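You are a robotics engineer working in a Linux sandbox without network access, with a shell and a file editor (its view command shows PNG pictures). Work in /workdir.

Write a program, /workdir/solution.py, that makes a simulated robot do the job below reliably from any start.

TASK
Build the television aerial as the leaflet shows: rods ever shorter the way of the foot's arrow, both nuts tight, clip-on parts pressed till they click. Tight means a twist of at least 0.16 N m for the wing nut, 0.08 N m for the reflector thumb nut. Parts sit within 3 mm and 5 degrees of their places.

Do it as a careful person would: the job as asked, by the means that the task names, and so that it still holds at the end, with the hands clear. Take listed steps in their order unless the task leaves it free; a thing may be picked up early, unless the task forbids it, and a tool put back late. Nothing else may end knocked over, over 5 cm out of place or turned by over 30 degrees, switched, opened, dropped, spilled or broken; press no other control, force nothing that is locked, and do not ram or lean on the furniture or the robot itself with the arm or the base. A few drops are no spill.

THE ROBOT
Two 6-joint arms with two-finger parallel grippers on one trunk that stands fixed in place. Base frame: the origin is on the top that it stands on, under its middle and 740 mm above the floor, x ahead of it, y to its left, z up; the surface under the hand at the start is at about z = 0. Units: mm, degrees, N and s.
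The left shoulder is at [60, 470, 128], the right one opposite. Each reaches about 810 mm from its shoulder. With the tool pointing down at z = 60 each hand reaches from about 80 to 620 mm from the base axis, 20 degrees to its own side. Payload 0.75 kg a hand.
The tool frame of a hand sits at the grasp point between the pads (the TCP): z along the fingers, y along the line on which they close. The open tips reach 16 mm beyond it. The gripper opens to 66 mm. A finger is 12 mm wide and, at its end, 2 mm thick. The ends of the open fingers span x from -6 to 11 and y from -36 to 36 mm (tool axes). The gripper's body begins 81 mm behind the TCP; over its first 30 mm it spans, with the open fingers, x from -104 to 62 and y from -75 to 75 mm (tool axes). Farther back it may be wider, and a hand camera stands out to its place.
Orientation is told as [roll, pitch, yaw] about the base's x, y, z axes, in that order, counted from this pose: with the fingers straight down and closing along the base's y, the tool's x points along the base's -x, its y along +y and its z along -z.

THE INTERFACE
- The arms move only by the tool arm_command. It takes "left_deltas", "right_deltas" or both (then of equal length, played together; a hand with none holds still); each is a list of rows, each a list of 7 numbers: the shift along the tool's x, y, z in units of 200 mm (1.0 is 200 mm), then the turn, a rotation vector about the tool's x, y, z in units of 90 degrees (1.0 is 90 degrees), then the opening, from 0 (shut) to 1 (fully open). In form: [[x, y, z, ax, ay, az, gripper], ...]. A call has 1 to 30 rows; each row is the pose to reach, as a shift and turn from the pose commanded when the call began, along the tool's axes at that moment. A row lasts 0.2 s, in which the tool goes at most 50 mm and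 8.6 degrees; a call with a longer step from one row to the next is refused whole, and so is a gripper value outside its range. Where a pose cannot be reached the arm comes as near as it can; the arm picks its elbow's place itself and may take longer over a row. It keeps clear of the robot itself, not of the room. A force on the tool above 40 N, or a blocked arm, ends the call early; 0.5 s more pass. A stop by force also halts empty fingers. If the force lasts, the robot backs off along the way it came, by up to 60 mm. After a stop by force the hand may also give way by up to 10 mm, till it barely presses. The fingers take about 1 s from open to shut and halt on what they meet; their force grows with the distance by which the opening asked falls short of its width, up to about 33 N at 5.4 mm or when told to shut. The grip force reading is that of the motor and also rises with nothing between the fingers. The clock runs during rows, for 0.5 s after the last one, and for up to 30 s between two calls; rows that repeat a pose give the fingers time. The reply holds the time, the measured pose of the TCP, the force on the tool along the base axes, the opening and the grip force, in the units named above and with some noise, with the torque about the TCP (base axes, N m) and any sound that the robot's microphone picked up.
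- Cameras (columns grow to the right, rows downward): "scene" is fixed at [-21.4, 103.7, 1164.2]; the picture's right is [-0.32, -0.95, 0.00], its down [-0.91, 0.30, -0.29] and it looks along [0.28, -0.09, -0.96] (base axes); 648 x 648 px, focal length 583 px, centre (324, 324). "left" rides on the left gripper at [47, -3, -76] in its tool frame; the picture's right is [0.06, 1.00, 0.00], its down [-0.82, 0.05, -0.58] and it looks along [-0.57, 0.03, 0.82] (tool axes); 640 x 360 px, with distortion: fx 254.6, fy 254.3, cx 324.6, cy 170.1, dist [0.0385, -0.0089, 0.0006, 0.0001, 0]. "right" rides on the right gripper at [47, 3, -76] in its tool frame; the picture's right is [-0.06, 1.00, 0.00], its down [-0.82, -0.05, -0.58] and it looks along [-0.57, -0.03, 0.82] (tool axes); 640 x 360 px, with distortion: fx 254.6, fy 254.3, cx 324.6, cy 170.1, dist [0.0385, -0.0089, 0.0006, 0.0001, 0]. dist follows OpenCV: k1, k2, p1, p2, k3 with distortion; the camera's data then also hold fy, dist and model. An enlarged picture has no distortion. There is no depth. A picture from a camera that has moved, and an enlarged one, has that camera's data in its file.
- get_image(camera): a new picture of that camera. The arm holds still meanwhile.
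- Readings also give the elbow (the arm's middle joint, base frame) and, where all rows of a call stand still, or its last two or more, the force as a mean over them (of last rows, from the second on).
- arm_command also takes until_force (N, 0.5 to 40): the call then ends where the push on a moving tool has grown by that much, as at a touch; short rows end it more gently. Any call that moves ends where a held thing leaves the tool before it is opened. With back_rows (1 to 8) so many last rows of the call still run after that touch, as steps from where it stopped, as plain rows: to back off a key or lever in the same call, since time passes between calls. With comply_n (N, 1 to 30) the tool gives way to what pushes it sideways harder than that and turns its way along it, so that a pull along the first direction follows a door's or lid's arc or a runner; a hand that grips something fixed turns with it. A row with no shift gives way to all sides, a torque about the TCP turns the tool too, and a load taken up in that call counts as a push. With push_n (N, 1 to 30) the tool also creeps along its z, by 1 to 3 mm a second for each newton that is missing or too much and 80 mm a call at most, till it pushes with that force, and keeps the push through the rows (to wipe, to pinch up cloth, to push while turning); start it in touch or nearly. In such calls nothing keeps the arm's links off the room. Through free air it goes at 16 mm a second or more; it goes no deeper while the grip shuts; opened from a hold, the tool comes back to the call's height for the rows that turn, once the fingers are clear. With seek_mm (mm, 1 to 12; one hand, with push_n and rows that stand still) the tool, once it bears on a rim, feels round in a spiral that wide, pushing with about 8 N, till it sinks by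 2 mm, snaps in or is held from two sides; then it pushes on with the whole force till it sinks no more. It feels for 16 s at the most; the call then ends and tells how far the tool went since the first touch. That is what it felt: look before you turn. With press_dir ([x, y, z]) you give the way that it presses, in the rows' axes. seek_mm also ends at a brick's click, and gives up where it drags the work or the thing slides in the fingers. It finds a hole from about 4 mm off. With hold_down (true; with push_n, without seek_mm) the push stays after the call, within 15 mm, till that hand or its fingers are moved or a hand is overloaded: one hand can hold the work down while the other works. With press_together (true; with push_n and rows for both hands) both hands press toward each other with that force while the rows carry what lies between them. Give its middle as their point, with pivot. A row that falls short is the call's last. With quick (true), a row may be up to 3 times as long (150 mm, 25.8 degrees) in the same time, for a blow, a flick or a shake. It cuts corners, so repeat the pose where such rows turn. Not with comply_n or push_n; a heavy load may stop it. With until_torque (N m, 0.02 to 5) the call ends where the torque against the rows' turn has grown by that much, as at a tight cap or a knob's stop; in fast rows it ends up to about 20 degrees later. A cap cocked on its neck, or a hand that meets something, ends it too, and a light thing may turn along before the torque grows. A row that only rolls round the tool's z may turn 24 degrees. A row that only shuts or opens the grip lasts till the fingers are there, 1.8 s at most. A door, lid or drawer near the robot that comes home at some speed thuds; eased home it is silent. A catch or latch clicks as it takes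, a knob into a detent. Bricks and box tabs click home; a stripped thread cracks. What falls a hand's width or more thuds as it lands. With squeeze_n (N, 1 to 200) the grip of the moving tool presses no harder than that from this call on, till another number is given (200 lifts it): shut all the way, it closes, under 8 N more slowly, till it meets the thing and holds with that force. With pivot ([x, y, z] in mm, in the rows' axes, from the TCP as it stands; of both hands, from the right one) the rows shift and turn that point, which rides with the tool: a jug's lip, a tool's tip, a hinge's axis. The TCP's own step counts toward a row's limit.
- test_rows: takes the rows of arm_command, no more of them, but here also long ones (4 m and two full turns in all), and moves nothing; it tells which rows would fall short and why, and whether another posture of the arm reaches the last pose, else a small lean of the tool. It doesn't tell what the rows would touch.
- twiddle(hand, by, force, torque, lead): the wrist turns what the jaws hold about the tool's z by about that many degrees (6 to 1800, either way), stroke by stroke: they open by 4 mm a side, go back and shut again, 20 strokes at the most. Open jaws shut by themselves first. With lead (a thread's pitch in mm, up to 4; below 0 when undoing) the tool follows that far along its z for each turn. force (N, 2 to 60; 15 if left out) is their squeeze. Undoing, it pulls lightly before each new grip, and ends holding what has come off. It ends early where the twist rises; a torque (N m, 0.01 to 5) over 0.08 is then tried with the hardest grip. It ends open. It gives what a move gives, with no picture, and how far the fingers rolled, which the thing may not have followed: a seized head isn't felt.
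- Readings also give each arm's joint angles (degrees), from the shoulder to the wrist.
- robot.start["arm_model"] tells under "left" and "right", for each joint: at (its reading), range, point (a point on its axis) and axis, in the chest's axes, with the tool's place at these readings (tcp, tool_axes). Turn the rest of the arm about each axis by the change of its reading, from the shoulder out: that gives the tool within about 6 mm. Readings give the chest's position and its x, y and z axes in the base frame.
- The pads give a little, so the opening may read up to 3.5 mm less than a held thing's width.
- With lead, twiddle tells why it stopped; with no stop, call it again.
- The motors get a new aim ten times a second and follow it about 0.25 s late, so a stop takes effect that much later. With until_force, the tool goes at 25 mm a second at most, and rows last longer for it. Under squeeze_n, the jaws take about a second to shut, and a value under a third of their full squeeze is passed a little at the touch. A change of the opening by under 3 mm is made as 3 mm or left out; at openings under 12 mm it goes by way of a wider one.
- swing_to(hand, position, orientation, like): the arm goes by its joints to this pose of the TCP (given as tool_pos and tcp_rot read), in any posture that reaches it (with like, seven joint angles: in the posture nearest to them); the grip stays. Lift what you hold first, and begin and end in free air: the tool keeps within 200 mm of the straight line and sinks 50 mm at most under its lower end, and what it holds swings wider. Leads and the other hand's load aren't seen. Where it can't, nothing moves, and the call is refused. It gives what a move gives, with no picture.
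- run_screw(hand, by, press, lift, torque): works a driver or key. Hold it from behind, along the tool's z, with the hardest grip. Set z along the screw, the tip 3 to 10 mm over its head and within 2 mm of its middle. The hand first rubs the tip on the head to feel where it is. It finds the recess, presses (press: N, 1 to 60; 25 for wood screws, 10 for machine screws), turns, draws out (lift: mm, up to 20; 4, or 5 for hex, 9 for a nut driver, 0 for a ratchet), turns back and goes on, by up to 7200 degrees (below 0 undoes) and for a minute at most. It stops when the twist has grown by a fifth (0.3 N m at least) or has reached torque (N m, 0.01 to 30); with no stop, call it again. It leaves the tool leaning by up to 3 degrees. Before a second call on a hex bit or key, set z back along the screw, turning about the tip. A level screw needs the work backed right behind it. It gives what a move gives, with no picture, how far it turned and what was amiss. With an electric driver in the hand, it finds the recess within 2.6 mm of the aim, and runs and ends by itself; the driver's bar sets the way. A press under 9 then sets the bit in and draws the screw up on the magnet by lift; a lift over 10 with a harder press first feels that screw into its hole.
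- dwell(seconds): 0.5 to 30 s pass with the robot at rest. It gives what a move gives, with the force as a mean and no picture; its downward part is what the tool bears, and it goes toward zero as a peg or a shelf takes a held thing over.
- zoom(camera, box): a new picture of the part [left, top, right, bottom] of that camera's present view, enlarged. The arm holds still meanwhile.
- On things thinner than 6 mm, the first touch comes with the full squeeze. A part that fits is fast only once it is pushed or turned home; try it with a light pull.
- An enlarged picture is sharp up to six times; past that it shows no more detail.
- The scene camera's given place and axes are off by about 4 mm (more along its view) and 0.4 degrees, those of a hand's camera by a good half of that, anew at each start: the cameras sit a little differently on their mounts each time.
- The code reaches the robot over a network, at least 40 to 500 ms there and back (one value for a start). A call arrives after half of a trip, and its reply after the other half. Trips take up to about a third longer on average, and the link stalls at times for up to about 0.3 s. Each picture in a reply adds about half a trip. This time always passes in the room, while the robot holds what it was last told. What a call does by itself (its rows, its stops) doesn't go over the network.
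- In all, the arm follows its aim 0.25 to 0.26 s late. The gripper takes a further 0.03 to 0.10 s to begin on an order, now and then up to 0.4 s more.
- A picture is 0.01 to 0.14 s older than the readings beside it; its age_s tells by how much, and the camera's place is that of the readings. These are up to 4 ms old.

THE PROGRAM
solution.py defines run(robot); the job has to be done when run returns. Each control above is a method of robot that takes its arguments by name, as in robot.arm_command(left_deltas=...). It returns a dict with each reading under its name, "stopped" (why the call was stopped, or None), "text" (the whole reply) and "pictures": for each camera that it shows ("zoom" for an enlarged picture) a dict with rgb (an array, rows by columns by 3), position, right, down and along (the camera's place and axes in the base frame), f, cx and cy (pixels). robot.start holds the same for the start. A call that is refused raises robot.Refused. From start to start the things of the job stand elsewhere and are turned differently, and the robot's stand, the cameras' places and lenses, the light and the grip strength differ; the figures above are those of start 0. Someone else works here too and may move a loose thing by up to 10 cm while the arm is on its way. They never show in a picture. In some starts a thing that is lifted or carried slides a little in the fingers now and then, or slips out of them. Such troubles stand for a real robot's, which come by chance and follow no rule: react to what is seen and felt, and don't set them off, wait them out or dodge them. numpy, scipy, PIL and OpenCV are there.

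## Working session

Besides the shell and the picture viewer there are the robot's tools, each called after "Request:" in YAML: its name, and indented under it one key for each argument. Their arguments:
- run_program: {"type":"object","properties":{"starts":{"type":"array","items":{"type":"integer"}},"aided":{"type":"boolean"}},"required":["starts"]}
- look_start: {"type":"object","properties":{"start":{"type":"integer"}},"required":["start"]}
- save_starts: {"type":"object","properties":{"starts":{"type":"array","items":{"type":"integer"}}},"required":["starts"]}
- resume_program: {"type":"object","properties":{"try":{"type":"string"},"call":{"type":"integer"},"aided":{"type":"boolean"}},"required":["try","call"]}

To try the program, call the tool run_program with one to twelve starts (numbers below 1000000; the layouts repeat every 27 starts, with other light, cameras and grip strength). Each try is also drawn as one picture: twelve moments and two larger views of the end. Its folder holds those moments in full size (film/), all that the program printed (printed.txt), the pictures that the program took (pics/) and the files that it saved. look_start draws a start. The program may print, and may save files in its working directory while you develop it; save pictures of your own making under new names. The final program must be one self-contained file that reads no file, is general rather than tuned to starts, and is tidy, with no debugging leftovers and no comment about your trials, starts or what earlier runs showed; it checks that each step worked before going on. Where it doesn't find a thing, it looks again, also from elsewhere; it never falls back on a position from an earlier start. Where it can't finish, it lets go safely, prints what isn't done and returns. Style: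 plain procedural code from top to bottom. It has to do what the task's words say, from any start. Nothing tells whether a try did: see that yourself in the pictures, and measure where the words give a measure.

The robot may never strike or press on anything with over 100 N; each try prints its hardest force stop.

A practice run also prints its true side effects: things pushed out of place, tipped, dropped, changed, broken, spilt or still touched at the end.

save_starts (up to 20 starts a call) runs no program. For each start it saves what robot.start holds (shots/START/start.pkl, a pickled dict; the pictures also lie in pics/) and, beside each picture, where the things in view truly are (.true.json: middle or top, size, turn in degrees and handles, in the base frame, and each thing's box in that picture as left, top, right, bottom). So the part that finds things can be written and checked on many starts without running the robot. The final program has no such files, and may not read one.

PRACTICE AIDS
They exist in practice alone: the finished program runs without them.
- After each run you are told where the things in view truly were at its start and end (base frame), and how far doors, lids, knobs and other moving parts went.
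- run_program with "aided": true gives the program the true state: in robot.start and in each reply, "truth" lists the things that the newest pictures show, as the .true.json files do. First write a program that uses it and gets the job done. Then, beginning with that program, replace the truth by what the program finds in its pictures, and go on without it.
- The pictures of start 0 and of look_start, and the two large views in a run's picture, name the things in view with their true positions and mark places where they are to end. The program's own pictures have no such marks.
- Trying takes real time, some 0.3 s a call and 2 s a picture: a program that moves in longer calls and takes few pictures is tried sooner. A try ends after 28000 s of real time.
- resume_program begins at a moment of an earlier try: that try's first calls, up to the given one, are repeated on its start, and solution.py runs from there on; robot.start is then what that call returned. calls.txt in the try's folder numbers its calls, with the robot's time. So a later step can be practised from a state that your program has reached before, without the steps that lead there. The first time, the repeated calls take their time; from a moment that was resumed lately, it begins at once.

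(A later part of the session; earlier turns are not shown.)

```bash
cd /workdir; cat src/75_survey.py src/80_plan.py
```

```text
# ---------------------------------------------------------------- the survey: what lies where, and how the arms truly stand

REJECTED = []   # (name, place) of what looked like a part from afar, but was none


def look_for(views, names):
    """Searches the views for the parts; those found go into the world. A view tells the "area" that it shows."""
    levels = [(view, level_view(view, *view["area"], 1.0 if view["camera"] is SCENE else 0.7)) for view in views if "area" in view]
    for name in names:
        known, spots, chosen = [body for other, body in WORLD.items() if other != name], [], []
        for view, level in levels:
            spots += [(strength, view, spot) for strength, spot in seeds(dict(level, free=free_pixels(level, known)), name, 4)]
        for _, view, spot in sorted(spots, key=lambda s: -s[0]):
            if (sum(np.linalg.norm(spot - other) < 20 for _, other in chosen) < 2
                    and not any(name == other and np.linalg.norm((spot - place)[:2]) < 25 for other, place in REJECTED)):
                chosen.append((view, spot))
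        for batch in (chosen[:2], chosen[2:4], chosen[4:8]):
            body = recognise(views, name, batch, known)
            if body and body["shown"] > 0.45 and body["score"] > max(0.86, WORLD.get(name, {}).get("score", 0)):
                WORLD[name] = body
                if body["score"] > 1.05:
                    break
    if "foot" in names and "foot" in WORLD:
        T = WORLD["foot"]["T"]
        WORLD["foot"]["T"] = pose([*T[:2, 3], 8], frame(T[:3, 3], T[:3, 1], EZ)[:3, :3])


def missing():
    return [name for name in LOOKS if name not in WORLD]


def register(view, degrees):
    """Finds the pose of a hand's camera, which may be off by so many degrees, from the known things."""
    camera, bodies, results = view["camera"], standing(), []
    start = camera["T"]
    for roll in range(-degrees, degrees + 1, 2):
        camera["T"] = start @ pose(R=rot(EZ, roll))
        outlines = [outline(view, body, bodies, 60) for body in bodies]
        pixels, normals = (np.vstack([o[k] for o in outlines]) for k in (1, 2))
        if len(pixels) < 30:
            continue
        right, down = np.degrees(best_shift(view, pixels, normals, (0.03 + 0.024 * degrees) * view["f"]) / (1.15 * view["f"]))
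        camera["T"] = camera["T"] @ pose(R=rot(EY, -right) @ rot(EX, down))
        fit([view], bodies, [camera], [tie(None, camera, 2 + 2 * degrees, 1 + degrees / 2)], rounds=(14, 10, 6, 3), most=80)
        results.append((sum(b["matched"] * b["seen"] for b in bodies) / (30 + sum(b["seen"] for b in bodies)), camera["T"]))
    share, camera["T"] = max(results, key=lambda result: result[0], default=(0, start))
    return share > 0.45


def mount_from(view):
    """Where the camera sits on its hand, going by the fingertips in its view."""
    arm, camera = ARM[view["camera"]["hand"]], view["camera"]
    tool = {"T": camera["T"] @ inv(arm["mount"])}
    tips = finger_bodies(tool["T"], arm["width"], FINGERTIPS)
    ties = [tie(None, tool, 3, 0.3)] + [tie(tool, tip, (0.01, 0.05, 0.01), 0.01) for tip in tips]
    fit([dict(view, blind=())], tips, [tool] + tips, ties, rounds=(22, 12, 6, 3))
    return inv(tool["T"]) @ camera["T"]


def fit_model(hand):
    """Fits the arm's errors to the camera poses that have been measured."""
    arm = ARM[hand]
    qs = np.array([camera["q"] for camera in arm["samples"]])
    seen = np.array([inv(camera["T"]) for camera in arm["samples"]])
    slack = np.diag([0.7] * 3 + [np.radians(0.12)] * 3) ** 2
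    weights = np.array([np.linalg.inv(np.linalg.cholesky(camera["doubt"] + slack)) for camera in arm["samples"]])

    def misfit(scaled):
        errors = seen @ modelled_pose(hand, qs, scaled * MODEL_SPREAD) @ arm["mount"]
        errors = np.hstack([errors[:, :3, 3], Rotation.from_matrix(errors[:, :3, :3]).as_rotvec()])
        return np.r_[np.einsum("nij,nj->ni", weights, errors).ravel(), scaled]

    arm["model"] = least_squares(misfit, arm["model"] / MODEL_SPREAD, loss="soft_l1", f_scale=2.0).x * MODEL_SPREAD
    update_pose(hand)


def adjust_all(views):
    """Fits all cameras and all things to all the views at once, and the arms to the cameras."""
    cameras = list({id(view["camera"]): view["camera"] for view in views if view["camera"] is not SCENE}.values())
    bodies = standing()
    ties = [tie(None, camera, 8, 2) for camera in cameras] + [tie(None, SCENE, 5, 0.5)]
    for name, body in WORLD.items():
        flat = {"board": (0.01, 0.01), "tray": (3, 1), "leaflet": (5, 1), "foot": (3, 1)}.get(name)
        ties.append(tie(None, body, (flat[0], flat[0], 0.02), (0.02, 0.02, flat[1])) if flat else rest_tie(body))
    information, _ = fit(views, bodies, cameras + [SCENE] + bodies, ties, rounds=(7, 3), most=150)
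    doubts = np.linalg.inv(information)
    for i, camera in enumerate(cameras):
        camera["doubt"] = doubts[6 * i:6 * i + 6, 6 * i:6 * i + 6]
    for hand in {camera["hand"] for camera in cameras}:
        fit_model(hand)


def complete(views):
    """Brings all views into agreement, drops what they do not bear out and looks for what is missing."""
    adjust_all(views)
    for name in LOOKS:
        if name in WORLD and WORLD[name]["matched"] < 0.62:
            del WORLD[name]
    if missing():
        look_for(views, missing())
    adjust_all(views)


def learn_from(view):
    """Uses a hand's wide view to know the arm better. Tells whether it was of use."""
    camera = view["camera"]
    arm = ARM[camera["hand"]]
    if not (len(arm["samples"]) > 1 and register(view, 2) or register(view, 4 if len(arm["samples"]) > 2 else 8)):
        return False
    camera["doubt"] = np.diag([1.5] * 3 + [np.radians(0.3)] * 3) ** 2
    arm["samples"].append(camera)
    fit_model(camera["hand"])
    return True


def scan_aims(hand):
    """Spots spread over the hand's half of the bench, first those with most known things round them."""
    board, s = WORLD["board"]["T"][:3, 3], -SIDE[hand]
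    aims = [np.array([x, y, 10.0]) for x, y in ((board[0] + 25, board[1] + 70 * s), (board[0] + 50, board[1] + 300 * s),
                                                (board[0] + 40, board[1] + 430 * s), (190, 300 * s), (200, 60 * s))]
    return sorted(aims, key=lambda aim: -min(3, sum(np.linalg.norm(middle(b) - aim) < 170 for b in standing("board"))))


def survey():
    """Finds the things on the bench and calibrates both arms."""
    picture = RIG["robot"].start["pictures"]["scene"]
    SCENE.update(picture=picture, T=camera_pose(picture))
    for hand in HANDS:
        rest(hand)
    views = [dict(scene_view(), area=(BENCH.min(0), BENCH.max(0)))]
    find_fixtures(views[0])
    look_for(views, missing())
    for hand in HANDS:
        mounts = []
        for aim in scan_aims(hand):
            if go_and_look(hand, aim):
                camera = hand_camera(hand)
                wide, close = hand_view(camera), dict(hand_view(camera, aim, 260), area=(aim - 230, aim + 230))
                mounts.append(mount_from(close))
                ARM[hand]["mount"] = mounts[np.argmin([sum(gap(a, b)[0] for b in mounts) for a in mounts])]
                wide["blind"] = close["blind"] = blind_spots(camera)
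                if learn_from(wide):
                    views += [wide, close]
        rest(hand)
        if len(ARM[hand]["samples"]) < 3:
            raise Trouble(f"the {hand} camera does not see enough of the bench")
    complete(views)


# ---------------------------------------------------------------- planning how a part is taken, turned and brought

FITTED = ["foot"]   # what has been built so far; each of its parts knows its "seat" on the one under it
LEANS = np.arange(0, 360, 10)
ALL_ROUND = [rot(EZ, angle) @ EX for angle in range(0, 180, 30)]
# A pinch: the point between the pads, the way they close, the width there, how far the tips reach past the point,
# and the most that the hand may lean when the part is fitted in this hold.
PINCHES = {"mast": [((0, 0, 60), EX, 20, 6, 60), ((0, 0, 45), EX, 20, 6, 60), ((0, 0, 60), EY, 20, 6, -1),
                    ((0, 0, 97), EY, 22, 4, 30)],
           "boom": [((0, 0, -4.5), EY, 15, 3.5, 30)] + [((x, 0, -7.5), EZ, 15, 4, 95) for x in (-75, 64)],
           "clamp": [((0, 0, -2), EY, 22, 3.5, 30), ((0, 0, -1), EX, 30, 3, -1)]
           + [((0, y, z), EX, 30, 2, -1) for y in (-9, 9) for z in (-4.5, 0)] + [((x, 0, -1), EY, 22, 2, -1) for x in (-9, 9)],
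           "wing nut": [((0, 0, 5.5), EY, 13.8, 3.5, 0), ((0, 0, 7), EY, 13.8, 1.5, -1)]
           + [((0, 0, 12.5), rot(EZ, roll) @ EX, 35.5, bite, -1) for roll in (-16, -8, 0, 8, 16) for bite in (3.3, 4.4, 5.5)]
           + [((0, 0, z), EX, 35.5, 1.5, -1) for z in (9, 12.5)] + [((0, 0, 5.5), EZ, 11.5, bite, -1) for bite in (2, 0.5, -1.5)]
           + [((0, 0, 3), rot(EZ, yaw) @ EY, 13.8, 2, -1) for yaw in (-40, -20, 20, 40)],
           "reflector": [((-34, 0, 78), EX, 12, 8, 20), ((-34, 0, 63), EY, 14.6, 4, 60), ((-10, 0, -3), EY, 22, 4, 40)],
           "thumb nut": [((0, 0, z), axis, 16.1, bite, most) for axis in ALL_ROUND for z, bite, most in ((9.5, 3, 30), (7.5, 1.5, -1))]
           + [((0, 0, 7), EZ, 14, bite, -1) for bite in (3, -2)],
           "dipole": [((0, 0, 17), EX, 38, 6, 30), ((0, 0, 19.5), EY, 44, 3, -1), ((0, 0, -6), EY, 21.9, 3, -1)],
           "balun": [((0, 0, z), axis, 9.4, bite, most) for axis in ALL_ROUND for z, bite, most in ((22, 4, 30), (18, 2.5, -1))],
           "lid": [((0, 0, z), axis, width, bite, most) for axis, width in ((EX, 43.1), (EY, 49.1))
                   for z, bite, most in ((-1, 3, 30), (0.5, 2, -1), (-4.5, 2, -1))],
           "cap": [((0, 0, z), axis, 16, bite, most) for axis in ALL_ROUND for z, bite, most in ((9.5, 4, 30), (7, 2.5, -1))]
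           + [((0, 0, 8.5), EZ, 17, bite, -1) for bite in (4, -2)],
           **{colour: [((0, 0, 8), EX, 14, 4, 20)] + [((x, 0, z), EY, 21.9, 2.5, -1) for x in (-5, 5) for z in (-5.5, -4.2, -2.5)]
              for colour in RODS}}
# The ways in which a part may be put down, and by how many degrees it may be off them when it is let go.
RESTS = {"mast": ([ON_SIDE, ON_SIDE.T], 0), "boom": ([UPRIGHT], 0), "clamp": ([UPRIGHT, ON_SIDE, ON_SIDE.T], 10),
         "wing nut": ([UPRIGHT] + [ON_SIDE @ rot(EZ, roll) for roll in (-12, 12)], 20),
         "reflector": ([UPRIGHT], 0), "thumb nut": ([UPRIGHT, ON_SIDE], 10), "dipole": ([UPRIGHT, ON_END, ON_END.T], 0),
         "balun": ([UPRIGHT], 40), "lid": ([UPRIGHT, ON_SIDE, ON_END], 0), "cap": ([UPRIGHT, ON_SIDE], 20),
         **{colour: ([UPRIGHT, ON_END, ON_END.T], 10) for colour in RODS}}
HOLDS = {}                                # name -> all the ways to hold that part
SHUNNED = {name: [] for name in STEPS}    # name -> the holds that have been tried on it without getting it anywhere


def place_of(name, turn=0):
    parent, place = STEPS[name][:2]
    return (WORLD[parent]["T"] if parent in FITTED else place_of(parent)) @ pose(place, rot(EZ, turn))


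def places_of(name):
    return [place_of(name, turn) for turn in range(0, 360, STEPS[name][2])]


def planned(name):
    return body_at(place_of(name), SHAPES[name])


def stand_off(tool):
    """How far back along its fingers a hand begins and ends a grasp: less up on the aerial, where the arms are stretched."""
    return np.where(tool[..., 2, 3] > 120, 22.0, 45.0)


def drawn_back(tool, share=1.0):
    out = tool.copy()
    out[..., :3, 3] -= share * stand_off(tool)[..., None] * tool[..., :3, 2]
    return out


def holds_of(name):
    """Every pinch at every lean and either way round, for each hand; "T" is the tool's pose in the part's frame."""
    if name not in HOLDS:
        part, holds = [body_at(np.eye(4), SHAPES[name])], []
        for (point, axis, width, bite, most), sign, lean in itertools.product(PINCHES[name], (1, -1), LEANS):
            along = rot(axis, lean) @ (EY if axis[2] else -EZ)
            T = frame(point, sign * axis, along) @ pose(bite * EZ - PAD)
            clear = all(clearance(finger_bodies(T @ pose(-back * EZ), width + 5), part, 1) >= 1 for back in (0, 8, 20))
            tips = np.array([T @ (x, s * (width / 2 + 3), PAD[2] + 0.3, 1) for x in (-2, 9.3) for s in (1, -1)])
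            holds.append({"T": T, "tips": tips, "width": width, "bite": bite,
                          "clear": clear and clearance([body_at(T, PALM)], part, 4) >= 4,
                          "fits": -along[2] >= np.cos(np.radians(max(most, 0) + 1)) and most >= 0})
        HOLDS[name] = [dict(hold, hand=hand) for hand in HANDS for hold in holds]
    return HOLDS[name]


def reach_costs(name, poses, rise=20):
    """For each pose of the part and each hold, how awkward that is; infinite out of reach or too near the bench."""
    holds = holds_of(name)
    costs = np.full((len(poses), len(holds)), np.inf)
    for hand in HANDS:
        index = np.array([i for i, hold in enumerate(holds) if hold["clear"] and hold["hand"] == hand])
        tools = poses[:, None] @ np.array([holds[i]["T"] for i in index])
        rows, columns = np.nonzero(tools[..., 2, 2] < 0.1)
        tools = tools[rows, columns]
        room = joint_room(joints_for(hand, np.array([tools, drawn_back(tools), shifted(tools, rise * EZ)]))).min(0)
        palm = (tools[:, 2, :3] @ PALM["corners"].T).min(1) + tools[:, 2, 3]
        tips = (np.array([holds[i]["tips"] for i in index])[columns] @ poses[rows, :3].transpose(0, 2, 1)).reshape(-1, 3)
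        tip = (tips[:, 2] - support_height(tips)).reshape(len(rows), -1).min(1) if len(rows) else 0
        cost = (1.2 * np.arccos(np.minimum(-tools[:, 2, 2], 1)) + 0.15 * np.maximum(12 - room, 0)
                + 0.1 * np.maximum(25 - palm, 0) + 1.5 * np.abs(tools[:, 2, 1]))
        good = (room > 0.5) & (palm > 9) & (tip > 0.6)
        costs[rows[good], index[columns[good]]] = cost[good]
    return costs


def finger_room(name, T, hold, obstacles):
    """How far each finger can stand off the part at T while the hand comes and goes; None if it cannot."""
    hand, tool, part = hold["hand"], T @ hold["T"], [body_at(T, SHAPES[name])]
    if hand_fits(hand, tool, hold["width"], obstacles, 0.6, 5):
        for room in (6, 4, 2.5):
            width = hold["width"] + 2 * room
            if (all(hand_fits(hand, drawn_back(tool, share), width, obstacles, 0.6 + 4 * share, 5) for share in (0, 0.2, 0.4, 0.7, 1))
                    and clearance(finger_bodies(tool, width), part, 1) >= 1):
                return room
    return None


def way_out(name, T, hold, obstacles):
    """The shift that takes the held part from T into free air: straight up, or else up and back along the fingers."""
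    hand, tool = hold["hand"], T @ hold["T"]
    under = [WORLD["board"], WORLD["tray"]] + [WORLD[n] for n in FITTED if clearance([body_at(T, SHAPES[name])], [WORLD[n]], 2) < 2]
    above = [body for body in obstacles if not any(body is other for other in under)]
    for shift, things in ((40 * EZ, above), (22 * EZ - 35 * tool[:3, 2], obstacles), (6 * EZ - 50 * tool[:3, 2], obstacles)):
        end = shifted(tool, shift)
        load = [body_at(shifted(T, shift), SHAPES[name])]
        if (all(clearance([body_at(shifted(T, share * shift), SHAPES[name])], things, 0) > -0.7 for share in np.linspace(0.1, 0.9, 9))
                and clearance(load, obstacles + link_bodies(hand, joints_for(hand, end)), 4) >= 4
                and all(hand_fits(hand, shifted(tool, share * shift), hold["width"], obstacles, 3 * share, 5) for share in (0.3, 0.6, 1))):
            return shift
    return None


def stop_at(name, T, hold, obstacles, fitting=False):
    """How the hand takes or leaves the part at T in this hold, and what that adds to the cost; None if it cannot."""
    room = finger_room(name, T, hold, obstacles)
    out = room and (EZ if fitting else way_out(name, T, hold, obstacles))
    if out is None or not guard_allows(hold["hand"], T @ hold["T"], stand_off(T @ hold["T"])):
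        return None
    return {"T": T, "hold": hold, "opening": hold["width"] + 2 * room, "out": out,
            "cost": {6: 0, 4: 0.3, 2.5: 1}[room] + 0.5 * (1 - unit(out)[2])}


def awkwardness(name, obstacles):
    """The cost of the easiest way to take the part as it lies; infinite if there is none."""
    T, best = WORLD[name]["T"], np.inf
    costs = reach_costs(name, T[None])[0]
    for i in np.argsort(costs):
        if costs[i] < best - 0.1 and (stop := stop_at(name, T, holds_of(name)[i], obstacles)):
            best = min(best, costs[i] + stop["cost"])
    return best


def loose_near(body, reach, *but):
    """The loose parts within reach of the body, the nearest first."""
    gaps = {name: clearance([WORLD[name]], [body], reach) for name in STEPS if name in WORLD and name not in [*FITTED, *but]}
    return sorted((name for name in gaps if gaps[name] < reach), key=gaps.get)


def in_the_way(name, waiting):
    """The loose parts that had better go before this one is taken."""
    near, now = loose_near(WORLD[name], 70, name, *waiting), awkwardness(name, standing(name) + fixtures())
    enough = max(awkwardness(name, standing(name, *near) + fixtures()) + 1, 2) if near and now > 2 else now
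    if now <= enough:
        return []
    for other in near[::-1]:
        fewer = [n for n in near if n != other]
        near = fewer if awkwardness(name, standing(name, *fewer) + fixtures()) <= enough else near
    return sorted(near, key=lambda other: awkwardness(other, standing(other) + fixtures()))


def shut_in_by(name):
    """The later parts that would be hard to get at once this one is fitted."""
    others = []
    for other in loose_near(planned(name), 170, name):
        then = awkwardness(other, standing(name, other) + fixtures() + [planned(name)])
        if then > 1.5 and then > awkwardness(other, standing(other) + fixtures()) + 0.3:
            others.append(other)
    return others


def free_spots(name, avoided):
    """Spots of the bench with much room round them: some for both hands and some on each side."""
    grid = np.array([(x, y, 0.0) for x in range(110, 481, 15) for y in range(-510, 511, 15)])
    ring = 22 * np.array([rot(EZ, angle) @ EX for angle in range(0, 360, 45)])
    heights = support_height((grid[:, None] + ring).reshape(-1, 3)).reshape(len(grid), -1)
    grid[:, 2] = heights[:, 0]
    points = np.vstack([apply(b["T"], b["shape"]["probes"]) for b in standing(name) + robot_stands() + avoided])
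    points = points[(points[:, 2] > 10) & (points[:, 2] < 250)]
    room = np.minimum(cKDTree(points[:, :2]).query(grid[:, :2])[0], 130) * (np.ptp(heights, axis=1) < 1)
    reach = np.array([np.linalg.norm((grid - SHOULDER[hand])[:, :2], axis=1) for hand in HANDS])
    spots = []
    for worth in (room - np.maximum(reach.max(0) - 490, 0), *(room - 0.4 * np.abs(r - 380) for r in reach)):
        for _ in range(3):
            spots.append(grid[np.argmax(worth)])
            worth[np.linalg.norm(grid - spots[-1], axis=1) < 60] = -np.inf
    return spots


def bench_poses(name, avoided=()):
    """Poses in which the part can be put down on free spots; one way is that in which it lies now."""
    shape, rests, now, poses = SHAPES[name], RESTS[name][0], WORLD[name]["T"][:3, :3], []
    rests = rests + [now] * all(rest[2] @ now[2] < 0.97 for rest in rests)
    for spot, rest, yaw in itertools.product(free_spots(name, list(avoided)), rests, range(0, 360, 30)):
        R = rot(EZ, yaw) @ rest
        T = pose(spot - R @ (shape["centre"] if name != "reflector" else [-15, 0, 0]), R)
        T[2, 3] += spot[2] - lowest(body_at(T, shape))
        poses.append(T)
    return poses


def lies_free(name, T, obstacles):
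    """Whether the part can be put down at T, clear of all else and on one level."""
    points = apply(T, SHAPES[name]["probes"])
    low = points[points[:, 2] < points[:, 2].min() + 12]
    return (np.ptp(support_height(low)) < 1 and clearance([body_at(shifted(T, 2 * EZ), SHAPES[name])], obstacles, 1) >= 1
            and clearance([body_at(shifted(T, 12 * EZ), SHAPES[name])], obstacles, 10) >= 10)


def best_legs(costs, first_goal, slack):
    """The cheapest way from pose 0 to a goal, as legs (from pose, hold, to pose, hold that the hand stands as there)."""
    to_go = np.where(np.arange(len(costs)) >= first_goal, 0.0, np.inf)
    holds, rounds = np.arange(costs.shape[1]), []
    for _ in range(4):
        options = costs + to_go[:, None]
        options[0] = np.inf
        ends, value, stands = options.argmin(0), options.min(0), holds.copy()
        on_bench = options[:first_goal].argmin(0), options[:first_goal].min(0)
        for steps in range(-slack // 10, slack // 10 + 1):
            other = holds - holds % len(LEANS) + (holds + steps) % len(LEANS)
            better = on_bench[1][other] + 0.25 * steps ** 2 < value
            ends[better], stands[better] = on_bench[0][other][better], other[better]
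            value[better] = on_bench[1][other][better] + 0.25 * steps ** 2
        totals = costs[:first_goal] + value
        to_go = np.r_[totals.min(1) + 3, to_go[first_goal:]]
        rounds.append((totals.argmin(1), ends, stands))
    legs, at = [], 0
    while np.isfinite(to_go[0]) and at < first_goal:
        best, ends, stands = rounds.pop()
        legs.append((at, best[at], ends[best[at]], stands[best[at]]))
        at = legs[-1][2]
    return legs


def first_leg(name, goals, fitting):
    """The first leg of the best way to bring the part to one of the goals, by way of the bench if need be; or None."""
    holds, obstacles = holds_of(name), standing(name) + fixtures()
    for direct in (True, False):
        poses = np.array([WORLD[name]["T"], *([] if direct else bench_poses(name)), *goals])
        costs, first_goal, stops = reach_costs(name, poses), len(poses) - len(goals), {}
        np.add.at(costs[0], SHUNNED[name], 0.7)
        if fitting:
            costs[first_goal:] = np.where([hold["fits"] for hold in holds],
                                          2 * reach_costs(name, poses[first_goal:], STEPS[name][3] + 14), np.inf)
        while legs := best_legs(costs, first_goal, RESTS[name][1]):
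            unchecked = [stop for leg in legs for stop in (leg[:2], leg[2:]) if stop not in stops]
            if not unchecked:
                return {"name": name, "index": legs[0][1], "from": stops[legs[0][:2]], "to": stops[legs[0][2:]], "last": len(legs) == 1}
            for at, hold in dict.fromkeys(unchecked):
                at_place = fitting and at >= first_goal
                if at > 0 and not at_place and not lies_free(name, poses[at], obstacles):
                    costs[at] = np.inf
                    break
                stop = stops[at, hold] = stop_at(name, poses[at], holds[hold], obstacles, at_place)
                costs[at, hold] += stop["cost"] if stop else np.inf
    return None


def plan(name, fitting):
    """The first leg of the way to the part's place, or else to a spot well out of the way; or None."""
    for hand in HANDS:
        forget_trim(hand)
    if not fitting:
        return first_leg(name, bench_poses(name, [WORLD[name], *(planned(n) for n in STEPS if n not in FITTED)]), False)
    leg = first_leg(name, places_of(name), True)
    if leg is None and name == "boom" and "seat" not in WORLD[name]:
        # A boom on its side may have to be laid on the mast the wrong way round, to be taken from above there.
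        return first_leg(name, [place_of(name, 180)], True)
    return leg
```

```bash
cd /workdir; cat src/85_measure.py src/88_handle.py
```

```text
# ---------------------------------------------------------------- measuring from close by

def shows(view, body):
    local = apply(inv(view["camera"]["T"]), middle(body))
    off = np.abs(project(view, local) - view["size"] / 2) - view["size"] / 2
    return local[2] < body["shape"]["radius"] or off.max() * local[2] < 1.3 * body["shape"]["radius"] * view["f"]


def unknowns(cameras, bodies, loose):
    """The poses that a fit to these cameras' views may change, and what is known of them beforehand."""
    held, nodes, ties = [arm["held"] for arm in ARM.values()], [], []
    for hand, camera in cameras.items():
        arm = ARM[hand]
        nodes.append(camera)
        ties.append(tie(None, camera, 1.5, 0.4, modelled_pose(hand, arm["q"], arm["model"]) @ arm["mount"]))
        if arm["held"]:
            pads = {"T": camera["T"] @ inv(arm["mount"]) @ pose(PAD)}
            nodes += [pads, WORLD[arm["held"]]]
            ties += [tie(camera, pads, (2, 0.5, 2), (2, 6, 2)), tie(pads, nodes[-1], 0.01, 0.01)]
    for name, body in WORLD.items():
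        if name == loose:
            ties.append(tie(WORLD[STEPS[name][0]], body, 3, (4, 4, 15), body["seat"]) if name in FITTED else resting_tie(name))
        elif name == "foot":
            ties.append(tie(None, body, (1.0, 1.0, 0.02), (0.02, 0.02, 0.5)))
        elif name in FITTED:
            ties.append(tie(WORLD[STEPS[name][0]], body, 0.3, 1.0 if name == "mast" else 0.6, body["seat"]))
        elif name not in held and any(body is b for b in bodies):
            ties.append(tie(None, body, 0.8, min(2, 50 / body["shape"]["radius"])))
        else:
            continue
        nodes.append(body)
    return nodes, ties


def supports(matches, cameras, subjects):
    """How well each camera's views bear out each list of bodies that they show."""
    groups = [[m for m in matches if m["view"]["camera"] is camera and any(m["body"] is body for body in bodies)]
              for camera in cameras for bodies in subjects]
    return [support(group) for group in groups if sum(len(m["weight"]) for m in group) > 50] or [0.0]


def observe(views, loose=None, search=0.0):
    """Corrects the hands' poses and grips by the views, and the pose of one loose part; with both hands' views, the aerial's too.

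    The last view of each hand is a wide one. Gives the weakest support of these things."""
    cameras = {view["camera"]["hand"]: view["camera"] for view in views}
    wide = list({view["camera"]["hand"]: view for view in views}.values())
    bodies = [body for body in WORLD.values() if any(shows(view, body) for view in views)]
    subjects = [[WORLD[name]] for name in (loose, *(ARM[hand]["held"] for hand in cameras)) if name]
    subjects += [[WORLD[name] for name in FITTED if name != loose]] * (len(cameras) == 2)
    nodes, ties = unknowns(cameras, bodies, loose)
    starts, results = [dict(node) for node in nodes], []
    for stages in ([(views, search)], [(wide, 4), (views, 1.5)], [(views, 0 if search else 3)], [(wide, 12), (views, 3)]):
        for node, start in zip(nodes, starts):
            node["T"] = start["T"]
        for some, reach in stages:
            _, matches = fit(some, bodies, nodes, ties, WORLD.values(), reach, rounds=(12, 7, 4, 3), most=500)
        shares = supports(matches, cameras.values(), subjects)
        results.append((np.mean(shares) + 0.5 * support(matches), min(shares), [dict(node) for node in nodes]))
        if min(shares) > 0.7:
            break
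    _, weakest, ends = max(results, key=lambda result: result[0])
    for node, start, end in zip(nodes, starts, ends):
        node.update(end)
        if "shape" in node and not any(node is body for group in subjects for body in group):
            node["T"] = start["T"]
    if loose and len(cameras) == 1:
        body = WORLD[loose]
        body["T"] = max(body["T"], laid_down(body["T"], body["shape"], views[0]["camera"]["T"][:3, 3], 25), key=lambda T: T[2, 3])
    for hand, camera in cameras.items():
        arm = ARM[hand]
        tool = camera["T"] @ inv(arm["mount"])
        arm["trim"] = tool @ inv(modelled_pose(hand, arm["q"], arm["model"]))
        if arm["held"]:
            arm["grip"] = inv(tool) @ WORLD[arm["held"]]["T"]
        update_pose(hand)
        if weakest < 0.5 and not arm["held"]:
            POOR_EYES.append(camera["T"][:3, 3])
    return weakest


def resting_tie(name):
    """A part that lies nearly flat on one level lies quite flat there."""
    body = WORLD[name]
    T, upward = body["T"], np.argmax(np.abs(body["T"][2, :3]))
    axis, points = T[:3, upward] * np.sign(T[2, upward]), apply(T, body["shape"]["probes"])
    ground = support_height(points[points[:, 2] < points[:, 2].min() + 9])
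    if name == "mast" or axis[2] < np.cos(np.radians(8 if body["shape"]["radius"] < 60 else 2)) or np.ptp(ground) > 1:
        return rest_tie(body)
    flat = pose(middle(body), rot(np.cross(axis, EZ), np.degrees(np.arccos(min(axis[2], 1))))) @ pose(-middle(body)) @ T
    rise = ground[0] - lowest(body_at(flat, body["shape"]))
    up = np.arange(3) == upward
    return tie(None, body, np.where(up, 0.4, 6), np.where(up, 10, 0.5), shifted(flat, rise * EZ)) if abs(rise) < 3 else rest_tie(body)


def part_views(camera, body):
    """Enlarged views that cover the part, and last a wide one."""
    shape = body["shape"]
    length = shape["high"] - shape["low"]
    count = int(length.max() / 110) + 1
    steps = (np.arange(count) - (count - 1) / 2)[:, None] * np.eye(3)[np.argmax(length)] * length.max() / count
    size = np.linalg.norm(length) + 25 if count == 1 else 130
    aims = [aim for aim in apply(body["T"], shape["centre"] + steps) if unit(apply(inv(camera["T"]), aim))[2] > 0.62]
    return [hand_view(camera, aim, size) for aim in aims] + [hand_view(camera, middle(body), max(260, 2.3 * shape["radius"]))]


def like_before(name, T, before):
    """Of the poses in which the part looks as at T, the nearest to the one before; a round one has its x axis level."""
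    turn = 180 if name == "wing nut" else STEPS[name][2] if name in STEPS else 360
    if name in ROUND:
        x = np.cross(T[:3, 2], EZ) if abs(T[2, 2]) < 0.9 else before[:3, 0]
        T = frame(T[:3, 3], np.cross(T[:3, 2], x), T[:3, 2])
    return min((T @ pose(R=rot(EZ, angle)) for angle in range(0, 360, max(turn, 180))), key=lambda twin: gap(twin, before)[1])


def face(name):
    """Brings a free hand's camera to where it sees a loose part well. Gives that hand, or None."""
    body = WORLD[name]
    aim, far = middle(body), 170 + 0.45 * body["shape"]["radius"]
    points = apply(body["T"], body["shape"]["probes"][::1 + len(body["shape"]["probes"]) // 50])
    for distances, elevations, margin in (((far, far + 50), (65, 50), 30), ((far - 35, far + 20, far + 110), (85, 68, 50, 35), 14)):
        for hand in sorted(HANDS, key=lambda hand: np.linalg.norm(aim - SHOULDER[hand])):
            if go_and_look(hand, aim, distances, elevations, points, margin):
                return hand
    return None


def inspect(name):
    """Looks from close by at where a loose part is thought to lie. Tells whether it may be there."""
    body, known, hand = WORLD[name], standing(name), face(name)
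    if hand is None:
        return True
    aim, before, views = middle(body), body["T"], part_views(hand_camera(hand), body)
    whole, small = views[0] if len(views) == 2 else views[-1], body["shape"]["radius"] < 50
    observe(views, name, search=4)
    if name == "boom":
        body["T"] = best_twin(views[:-1], body, known)
        observe(views, name)
    if name != "boom" or body["support"] < 0.6:
        first, found = dict(body), recognise([whole], name, [(whole, apply(before, LOOKS[name][1]))], known, also=[before, body["T"]])
        body["T"] = found["T"]
        observe(views, name)
        if first["support"] > body["support"] + (0.12 if small else -0.03):
            body.update(first)
        if body["support"] < (0.64 if small else 0.5) or found["colour"] < 0.3 < found["shown"]:
            del WORLD[name]
            look_for([dict(views[-1], area=(aim - 170, aim + 170))], [name])
            return False
    body["T"] = like_before(name, body["T"], before)
    return True


def search(name):
    """Looks for a part all over the bench: with the fixed camera, and then with the hands'."""
    for hand in HANDS:
        rest(hand)
    look_for([dict(scene_view(), area=(BENCH.min(0), BENCH.max(0)))], [name])
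    aims = [np.array([x, y, 10.0]) for x in (60, 230, 400) for y in range(-680, 600, 170)]
    while aims and name not in WORLD:
        aim = aims.pop(0)
        hand = "left" if aim[1] > 0 else "right"
        if go_and_look(hand, aim, (250, 320), (75, 55)):
            look_for([dict(hand_view(hand_camera(hand), aim, 260), area=(aim - 200, aim + 200))], [name])


def follow_aerial(view):
    """Finds what has been built again, as one rigid thing that may have been pushed along the bench."""
    parts, foot, results = [WORLD[name] for name in FITTED], WORLD["foot"], []
    before = foot["T"]
    for yaw, search in ((0, 0), (0, 30), (-5, 30), (5, 30), (-10, 30), (10, 30)):
        foot["T"] = before @ pose(R=rot(EZ, yaw))
        for name in FITTED[1:]:
            WORLD[name]["T"] = WORLD[STEPS[name][0]]["T"] @ WORLD[name]["seat"]
        ties = [tie(None, foot, (30, 30, 0.02), (0.02, 0.02, 8))] + [tie(foot, part, 0.05, 0.05) for part in parts[1:]]
        fit([view], parts, parts if search else [], ties, WORLD.values(), search, rounds=(9, 6, 3) if search else (3,))
        share = sum(part["matched"] * part["seen"] for part in parts) / (1 + sum(part["seen"] for part in parts))
        results.append((share - 0.1 * bool(search), [part["T"] for part in parts]))
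    for part, T in zip(parts, max(results, key=lambda result: result[0])[1]):
        part["T"] = T


def take_stock():
    """Checks with the fixed camera that all things lie as they are thought to, and looks for those that do not."""
    for hand in HANDS:
        rest(hand)
    view, doubtful = dict(scene_view(), area=(BENCH.min(0), BENCH.max(0))), {}
    follow_aerial(view)
    for name in [name for name in STEPS if name in WORLD and "seat" not in WORLD[name]]:
        body = judge([view], name, WORLD[name]["T"], standing(name))
        if body["shown"] > 0.6 and body["edges"] + 0.5 * body["colour"] < 0.75:
            doubtful[name] = WORLD.pop(name)
    look_for([view], missing())
    WORLD.update({**doubtful, **WORLD})


def locate(name):
    """Makes sure of how a loose part lies now, unless it has just been measured on the aerial."""
    if "seat" in WORLD.get(name, ()):
        return
    for _ in range(8):
        if name not in WORLD:
            search(name)
        if name not in WORLD:
            break
        place = middle(WORLD[name])
        if inspect(name):
            return
        REJECTED.append((name, place))
    REJECTED.clear()
    if not found_on_aerial(name):
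        raise Trouble(f"the {name} is not to be found")


def station(hand, aim, subjects, coming=()):
    """Takes the free hand to where its camera sees the subjects round the aim well, and from aside of the other one."""
    obstacles = [*WORLD.values(), *fixtures(), *arm_bodies(OTHER[hand]), *coming]
    screens = [*WORLD.values(), *arm_bodies(OTHER[hand])]
    other = unit((ARM[OTHER[hand]]["T"] @ ARM[OTHER[hand]]["mount"])[:3, 3] * [1, 1, 0] - aim * [1, 1, 0])
    groups = [apply(body["T"], body["shape"]["probes"]) for body in subjects]
    groups = [points[np.argsort(np.linalg.norm(points - aim, axis=1))[:90:2]] for points in groups]
    worth, ranked = {}, []
    for order, T in enumerate(viewpoints(hand, aim, (180, 230, 290), (15, 28, 42))):
        eye = (T @ ARM[hand]["mount"])[:3, 3]
        key = tuple(np.round(eye))
        if key not in worth:
            seen = min(in_sight(eye, points, screens).mean() for points in groups)
            aside = 1 - (unit((eye - aim) * [1, 1, 0]) @ other) ** 2
            busy = hidden(np.array([aim + 3 * (aim - eye)]), aim, WORLD["leaflet"], 0)[0]
            worth[key] = ((0.05 + seen) * (0.4 + aside) * (1.4 - unit(eye - aim)[2]) / (100 + np.linalg.norm(eye - aim))
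                          * 0.6 ** busy * 0.4 ** letdowns(eye))
        ranked.append((worth[key] / (1 + order / 1000), T))
    ranked.sort(key=lambda entry: -entry[0])
    travel_to_any(hand, (T for _, T in ranked if hand_fits(hand, T, FULL_WIDTH, obstacles, 25, 25)))


def close_views(aim):
    return [hand_view(camera, aim, size) for camera in map(hand_camera, HANDS) for size in (60, 210)]


# ---------------------------------------------------------------- taking, putting down and fitting

def pad_point(hand):
    return apply(ARM[hand]["T"], PAD)


def grips(hand):
    """Whether the fingers are as far apart as the part is wide."""
    return -4.5 < ARM[hand]["width"] - ARM[hand]["hold"]["width"] < 3


def check_grip(hand):
    if not grips(hand):
        raise Trouble(f"the {ARM[hand]['held']} is not in the fingers")


def pick_up(name, stop):
    hold, body, opening = stop["hold"], WORLD[name], stop["opening"]
    hand, before = hold["hand"], body["T"]
    arm, above = ARM[hand], drawn_back(before @ hold["T"])
    wide = FULL_WIDTH if hand_fits(hand, above, FULL_WIDTH, standing() + fixtures(), 8) else opening
    set_fingers(hand, min(wide, arm["opening"]))
    travel(hand, above)
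    set_fingers(hand, wide)
    body.pop("seat", None)
    observe(part_views(hand_camera(hand), body), name, search=4)
    if body["support"] < 0.5 or gap(before, body["T"])[0] > 10:
        body["T"] = before
        raise Trouble(f"the {name} does not lie as it did")
    body["T"] = like_before(name, body["T"], before)
    if clearance(finger_bodies(body["T"] @ hold["T"], opening - 2), standing(name), 0) < -1:
        raise Trouble(f"there is no room for the fingers at the {name}")
    set_fingers(hand, opening)
    arm.update(taken=dict(stop, T=body["T"]), hold=hold, among=opening)
    tool = body["T"] @ hold["T"]
    settle(hand, tool @ pose(-16 * EZ), (2.0, 1.5, 4.0))
    if np.abs(settle(hand, tool, (1.5, 1.5, 1.1), free=False)).max() > 2.8:
        raise Trouble(f"the fingers do not get to the {name}")
    set_fingers(hand, 0, squeeze_n=SOFT.get(name, 200))
    arm.update(held=name, grip=inv(hold["T"]))
    body.pop("group", None)
    check_grip(hand)
    move(hand, shifted(tool, stop["out"]), 4.0)
    check_grip(hand)
    camera = hand_camera(hand)
    observe([hand_view(camera, pad_point(hand), size) for size in (60, 220)], search=3)


def farthest_move(hand, shift, pace):
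    """Shifts the hand by as much of this as it can reach."""
    ends = [shifted(ARM[hand]["T"], share * shift) for share in np.linspace(1, 0, 9)]
    move(hand, next((T for T in ends if joint_room(joints_for(hand, T)) > -2), ends[-1]), pace)


def let_go(hand, opening):
    """Opens the fingers and draws the hand back along them."""
    arm = ARM[hand]
    arm["held"] = None
    set_fingers(hand, opening, squeeze_n=200)
    arm["among"] = None
    ends = [arm["T"] @ pose(-back * EZ) for back in (45, 35, 28)]
    end = next((T for T in ends if hand_fits(hand, T, opening, standing() + fixtures(), 4)), drawn_back(arm["T"]))
    farthest_move(hand, end[:3, 3] - arm["T"][:3, 3], 5.0)


def put_down(hand, stop):
    arm, name = ARM[hand], ARM[hand]["held"]
    tool = stop["T"] @ stop["hold"]["T"]
    tool = shifted(tool, EZ * (lowest(body_at(stop["T"], SHAPES[name])) - lowest(body_at(tool @ arm["grip"], SHAPES[name]))))
    travel(hand, shifted(tool, stop["out"]))
    check_grip(hand)
    move(hand, shifted(tool, -1.5 * EZ), 2.5, free=False)
    WORLD[name]["T"] = stop["T"]
    let_go(hand, stop["opening"])


def fetch(name, fitting, waiting=()):
    """Takes the part, by way of the bench if need be, till it can be brought where it is to go. Gives the stop there.

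    Parts that are in its way are put aside first; the waiting ones are those that it is itself in the way of."""
    for _ in range(9):
        locate(name)
        blocking = in_the_way(name, waiting) if len(waiting) < 3 else []
        if blocking:
            put_aside(blocking[0], (*waiting, name))
            continue
        leg = plan(name, fitting)
        if leg is None:
            raise Trouble(f"there is no way to take the {name}")
        SHUNNED[name] += [leg["index"] - leg["index"] % len(LEANS) + (leg["index"] + k) % len(LEANS) for k in (-1, 0, 1)]
        pick_up(name, leg["from"])
        if leg["last"]:
            return leg["to"]
        put_down(leg["to"]["hold"]["hand"], leg["to"])
        del SHUNNED[name][-3:]
    raise Trouble(f"the {name} does not come to lie as it should")


def put_aside(name, waiting=()):
    stop = fetch(name, False, waiting)
    put_down(stop["hold"]["hand"], stop)
    del SHUNNED[name][-3:]
    locate(name)


def empty_hand(hand):
    """After trouble: puts back what is still held, and takes the fingers out from among things."""
    arm, name = ARM[hand], ARM[hand]["held"]
    if name and grips(hand) and not posture_is_free(hand, arm["q"], 4):
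        farthest_move(hand, 35 * EZ, 4.0)
    if name and grips(hand):
        put_down(hand, arm["taken"])
    elif name or arm["among"]:
        let_go(hand, max(arm["among"], arm["width"] + 4))
        if name:
            WORLD[name]["T"] = laid_down(WORLD[name]["T"], SHAPES[name], middle(WORLD[name]) + EZ)


def over_place(hand, turn, height):
    """The tool's pose that has the held part so high over its place."""
    arm = ARM[hand]
    return place_of(arm["held"], turn) @ pose(height * EZ) @ inv(arm["grip"])


def offset(name, turn):
    """Where the part is, as seen from its place."""
    return inv(place_of(name, turn)) @ WORLD[name]["T"]


def beside_place(hand, turn):
    """A pose of the tool a little over and beside the place, from which its camera sees where the part is to go."""
    arm, name = ARM[hand], ARM[hand]["held"]
    parent, _, _, entry = STEPS[name]
    aim, points = apply(place_of(name), entry * EZ), apply(WORLD[parent]["T"], SHAPES[parent]["probes"])
    points = points[np.argsort(np.linalg.norm(points - aim, axis=1))[:120:2]]
    over, obstacles, options = over_place(hand, turn, entry + 14), standing() + fixtures(), []
    for mm, angle in [(0, 0), *itertools.product((14, 26), range(0, 360, 45))]:
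        T = shifted(over, mm * rot(EZ, angle) @ EX)
        load = [body_at(T @ arm["grip"], SHAPES[name])]
        if hand_fits(hand, T, arm["width"], obstacles, 7, 9) and clearance(load, obstacles, 7) >= 7:
            seen = seen_share(hand, T, arm["width"], points, load + [WORLD[n] for n in FITTED])
            options.append((seen - mm / 250 - max(12 - joint_room(joints_for(hand, T)), 0) / 20, T))
    return max(options, key=lambda option: option[0], default=(0, over))[1]


def watch(hand, turn):
    """Takes the other hand to where it sees the held part and its place."""
    name = ARM[hand]["held"]
    parent, _, _, entry = STEPS[name]
    seated = over_place(hand, turn, 0)
    coming = finger_bodies(seated, FULL_WIDTH) + [body_at(seated, PALM), body_at(place_of(name, turn), SHAPES[name])]
    station(OTHER[hand], apply(place_of(name), entry * EZ), [WORLD[name], WORLD[parent]], coming)


def take_aim(hand, turn):
    """Measures with both cameras how the held part stands to its place, and brings it over that."""
    name = ARM[hand]["held"]
    entry = STEPS[name][3]
    for _ in range(5):
        before, aim = ARM[hand]["grip"], (apply(place_of(name), entry * EZ) + apply(WORLD[name]["T"], (entry - 14) * EZ)) / 2
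        if observe(close_views(aim), search=5) < 0.5:
            watch(hand, turn)
        elif max(gap(before, ARM[hand]["grip"])) < 2.5:
            break
    else:
        raise Trouble(f"the {name} and its place are not to be made out")
    settle(hand, over_place(hand, turn, entry + 9), (1.5, 1.5, 4))
    check_grip(hand)


def lower_into_place(hand, turn, enough):
    """Lowers the part gently till it is no more than so high over its place, lifting it a little where it catches."""
    name, caught, aside = ARM[hand]["held"], 0, np.zeros(3)
    height = entry = STEPS[name][3]
    take_aim(hand, turn)
    while caught < 16:
        move(hand, shifted(over_place(hand, turn, max(height - 7, enough - 6)), aside), 1.5, free=False)
        check_grip(hand)
        if not enough <= offset(name, turn)[2, 3] <= height - 2.5:
            observe(close_views(apply(place_of(name), entry * EZ)), search=3)
        reached = offset(name, turn)[2, 3]
        if reached < enough:
            return
        if reached > height - 2.5:
            caught += 1
            aside = 0.1 * caught * rot(EZ, 137.5 * caught) @ EX
            if caught % 4 == 0 and reached > entry - 4:
                move(hand, over_place(hand, turn, entry + 14), 4.0)
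                move(hand, beside_place(hand, turn), 4.0)
                take_aim(hand, turn)
            else:
                move(hand, shifted(over_place(hand, turn, reached + 4), aside), 3.0)
        height = min(reached, height)
    raise Trouble(f"the {name} does not go into its place")
```

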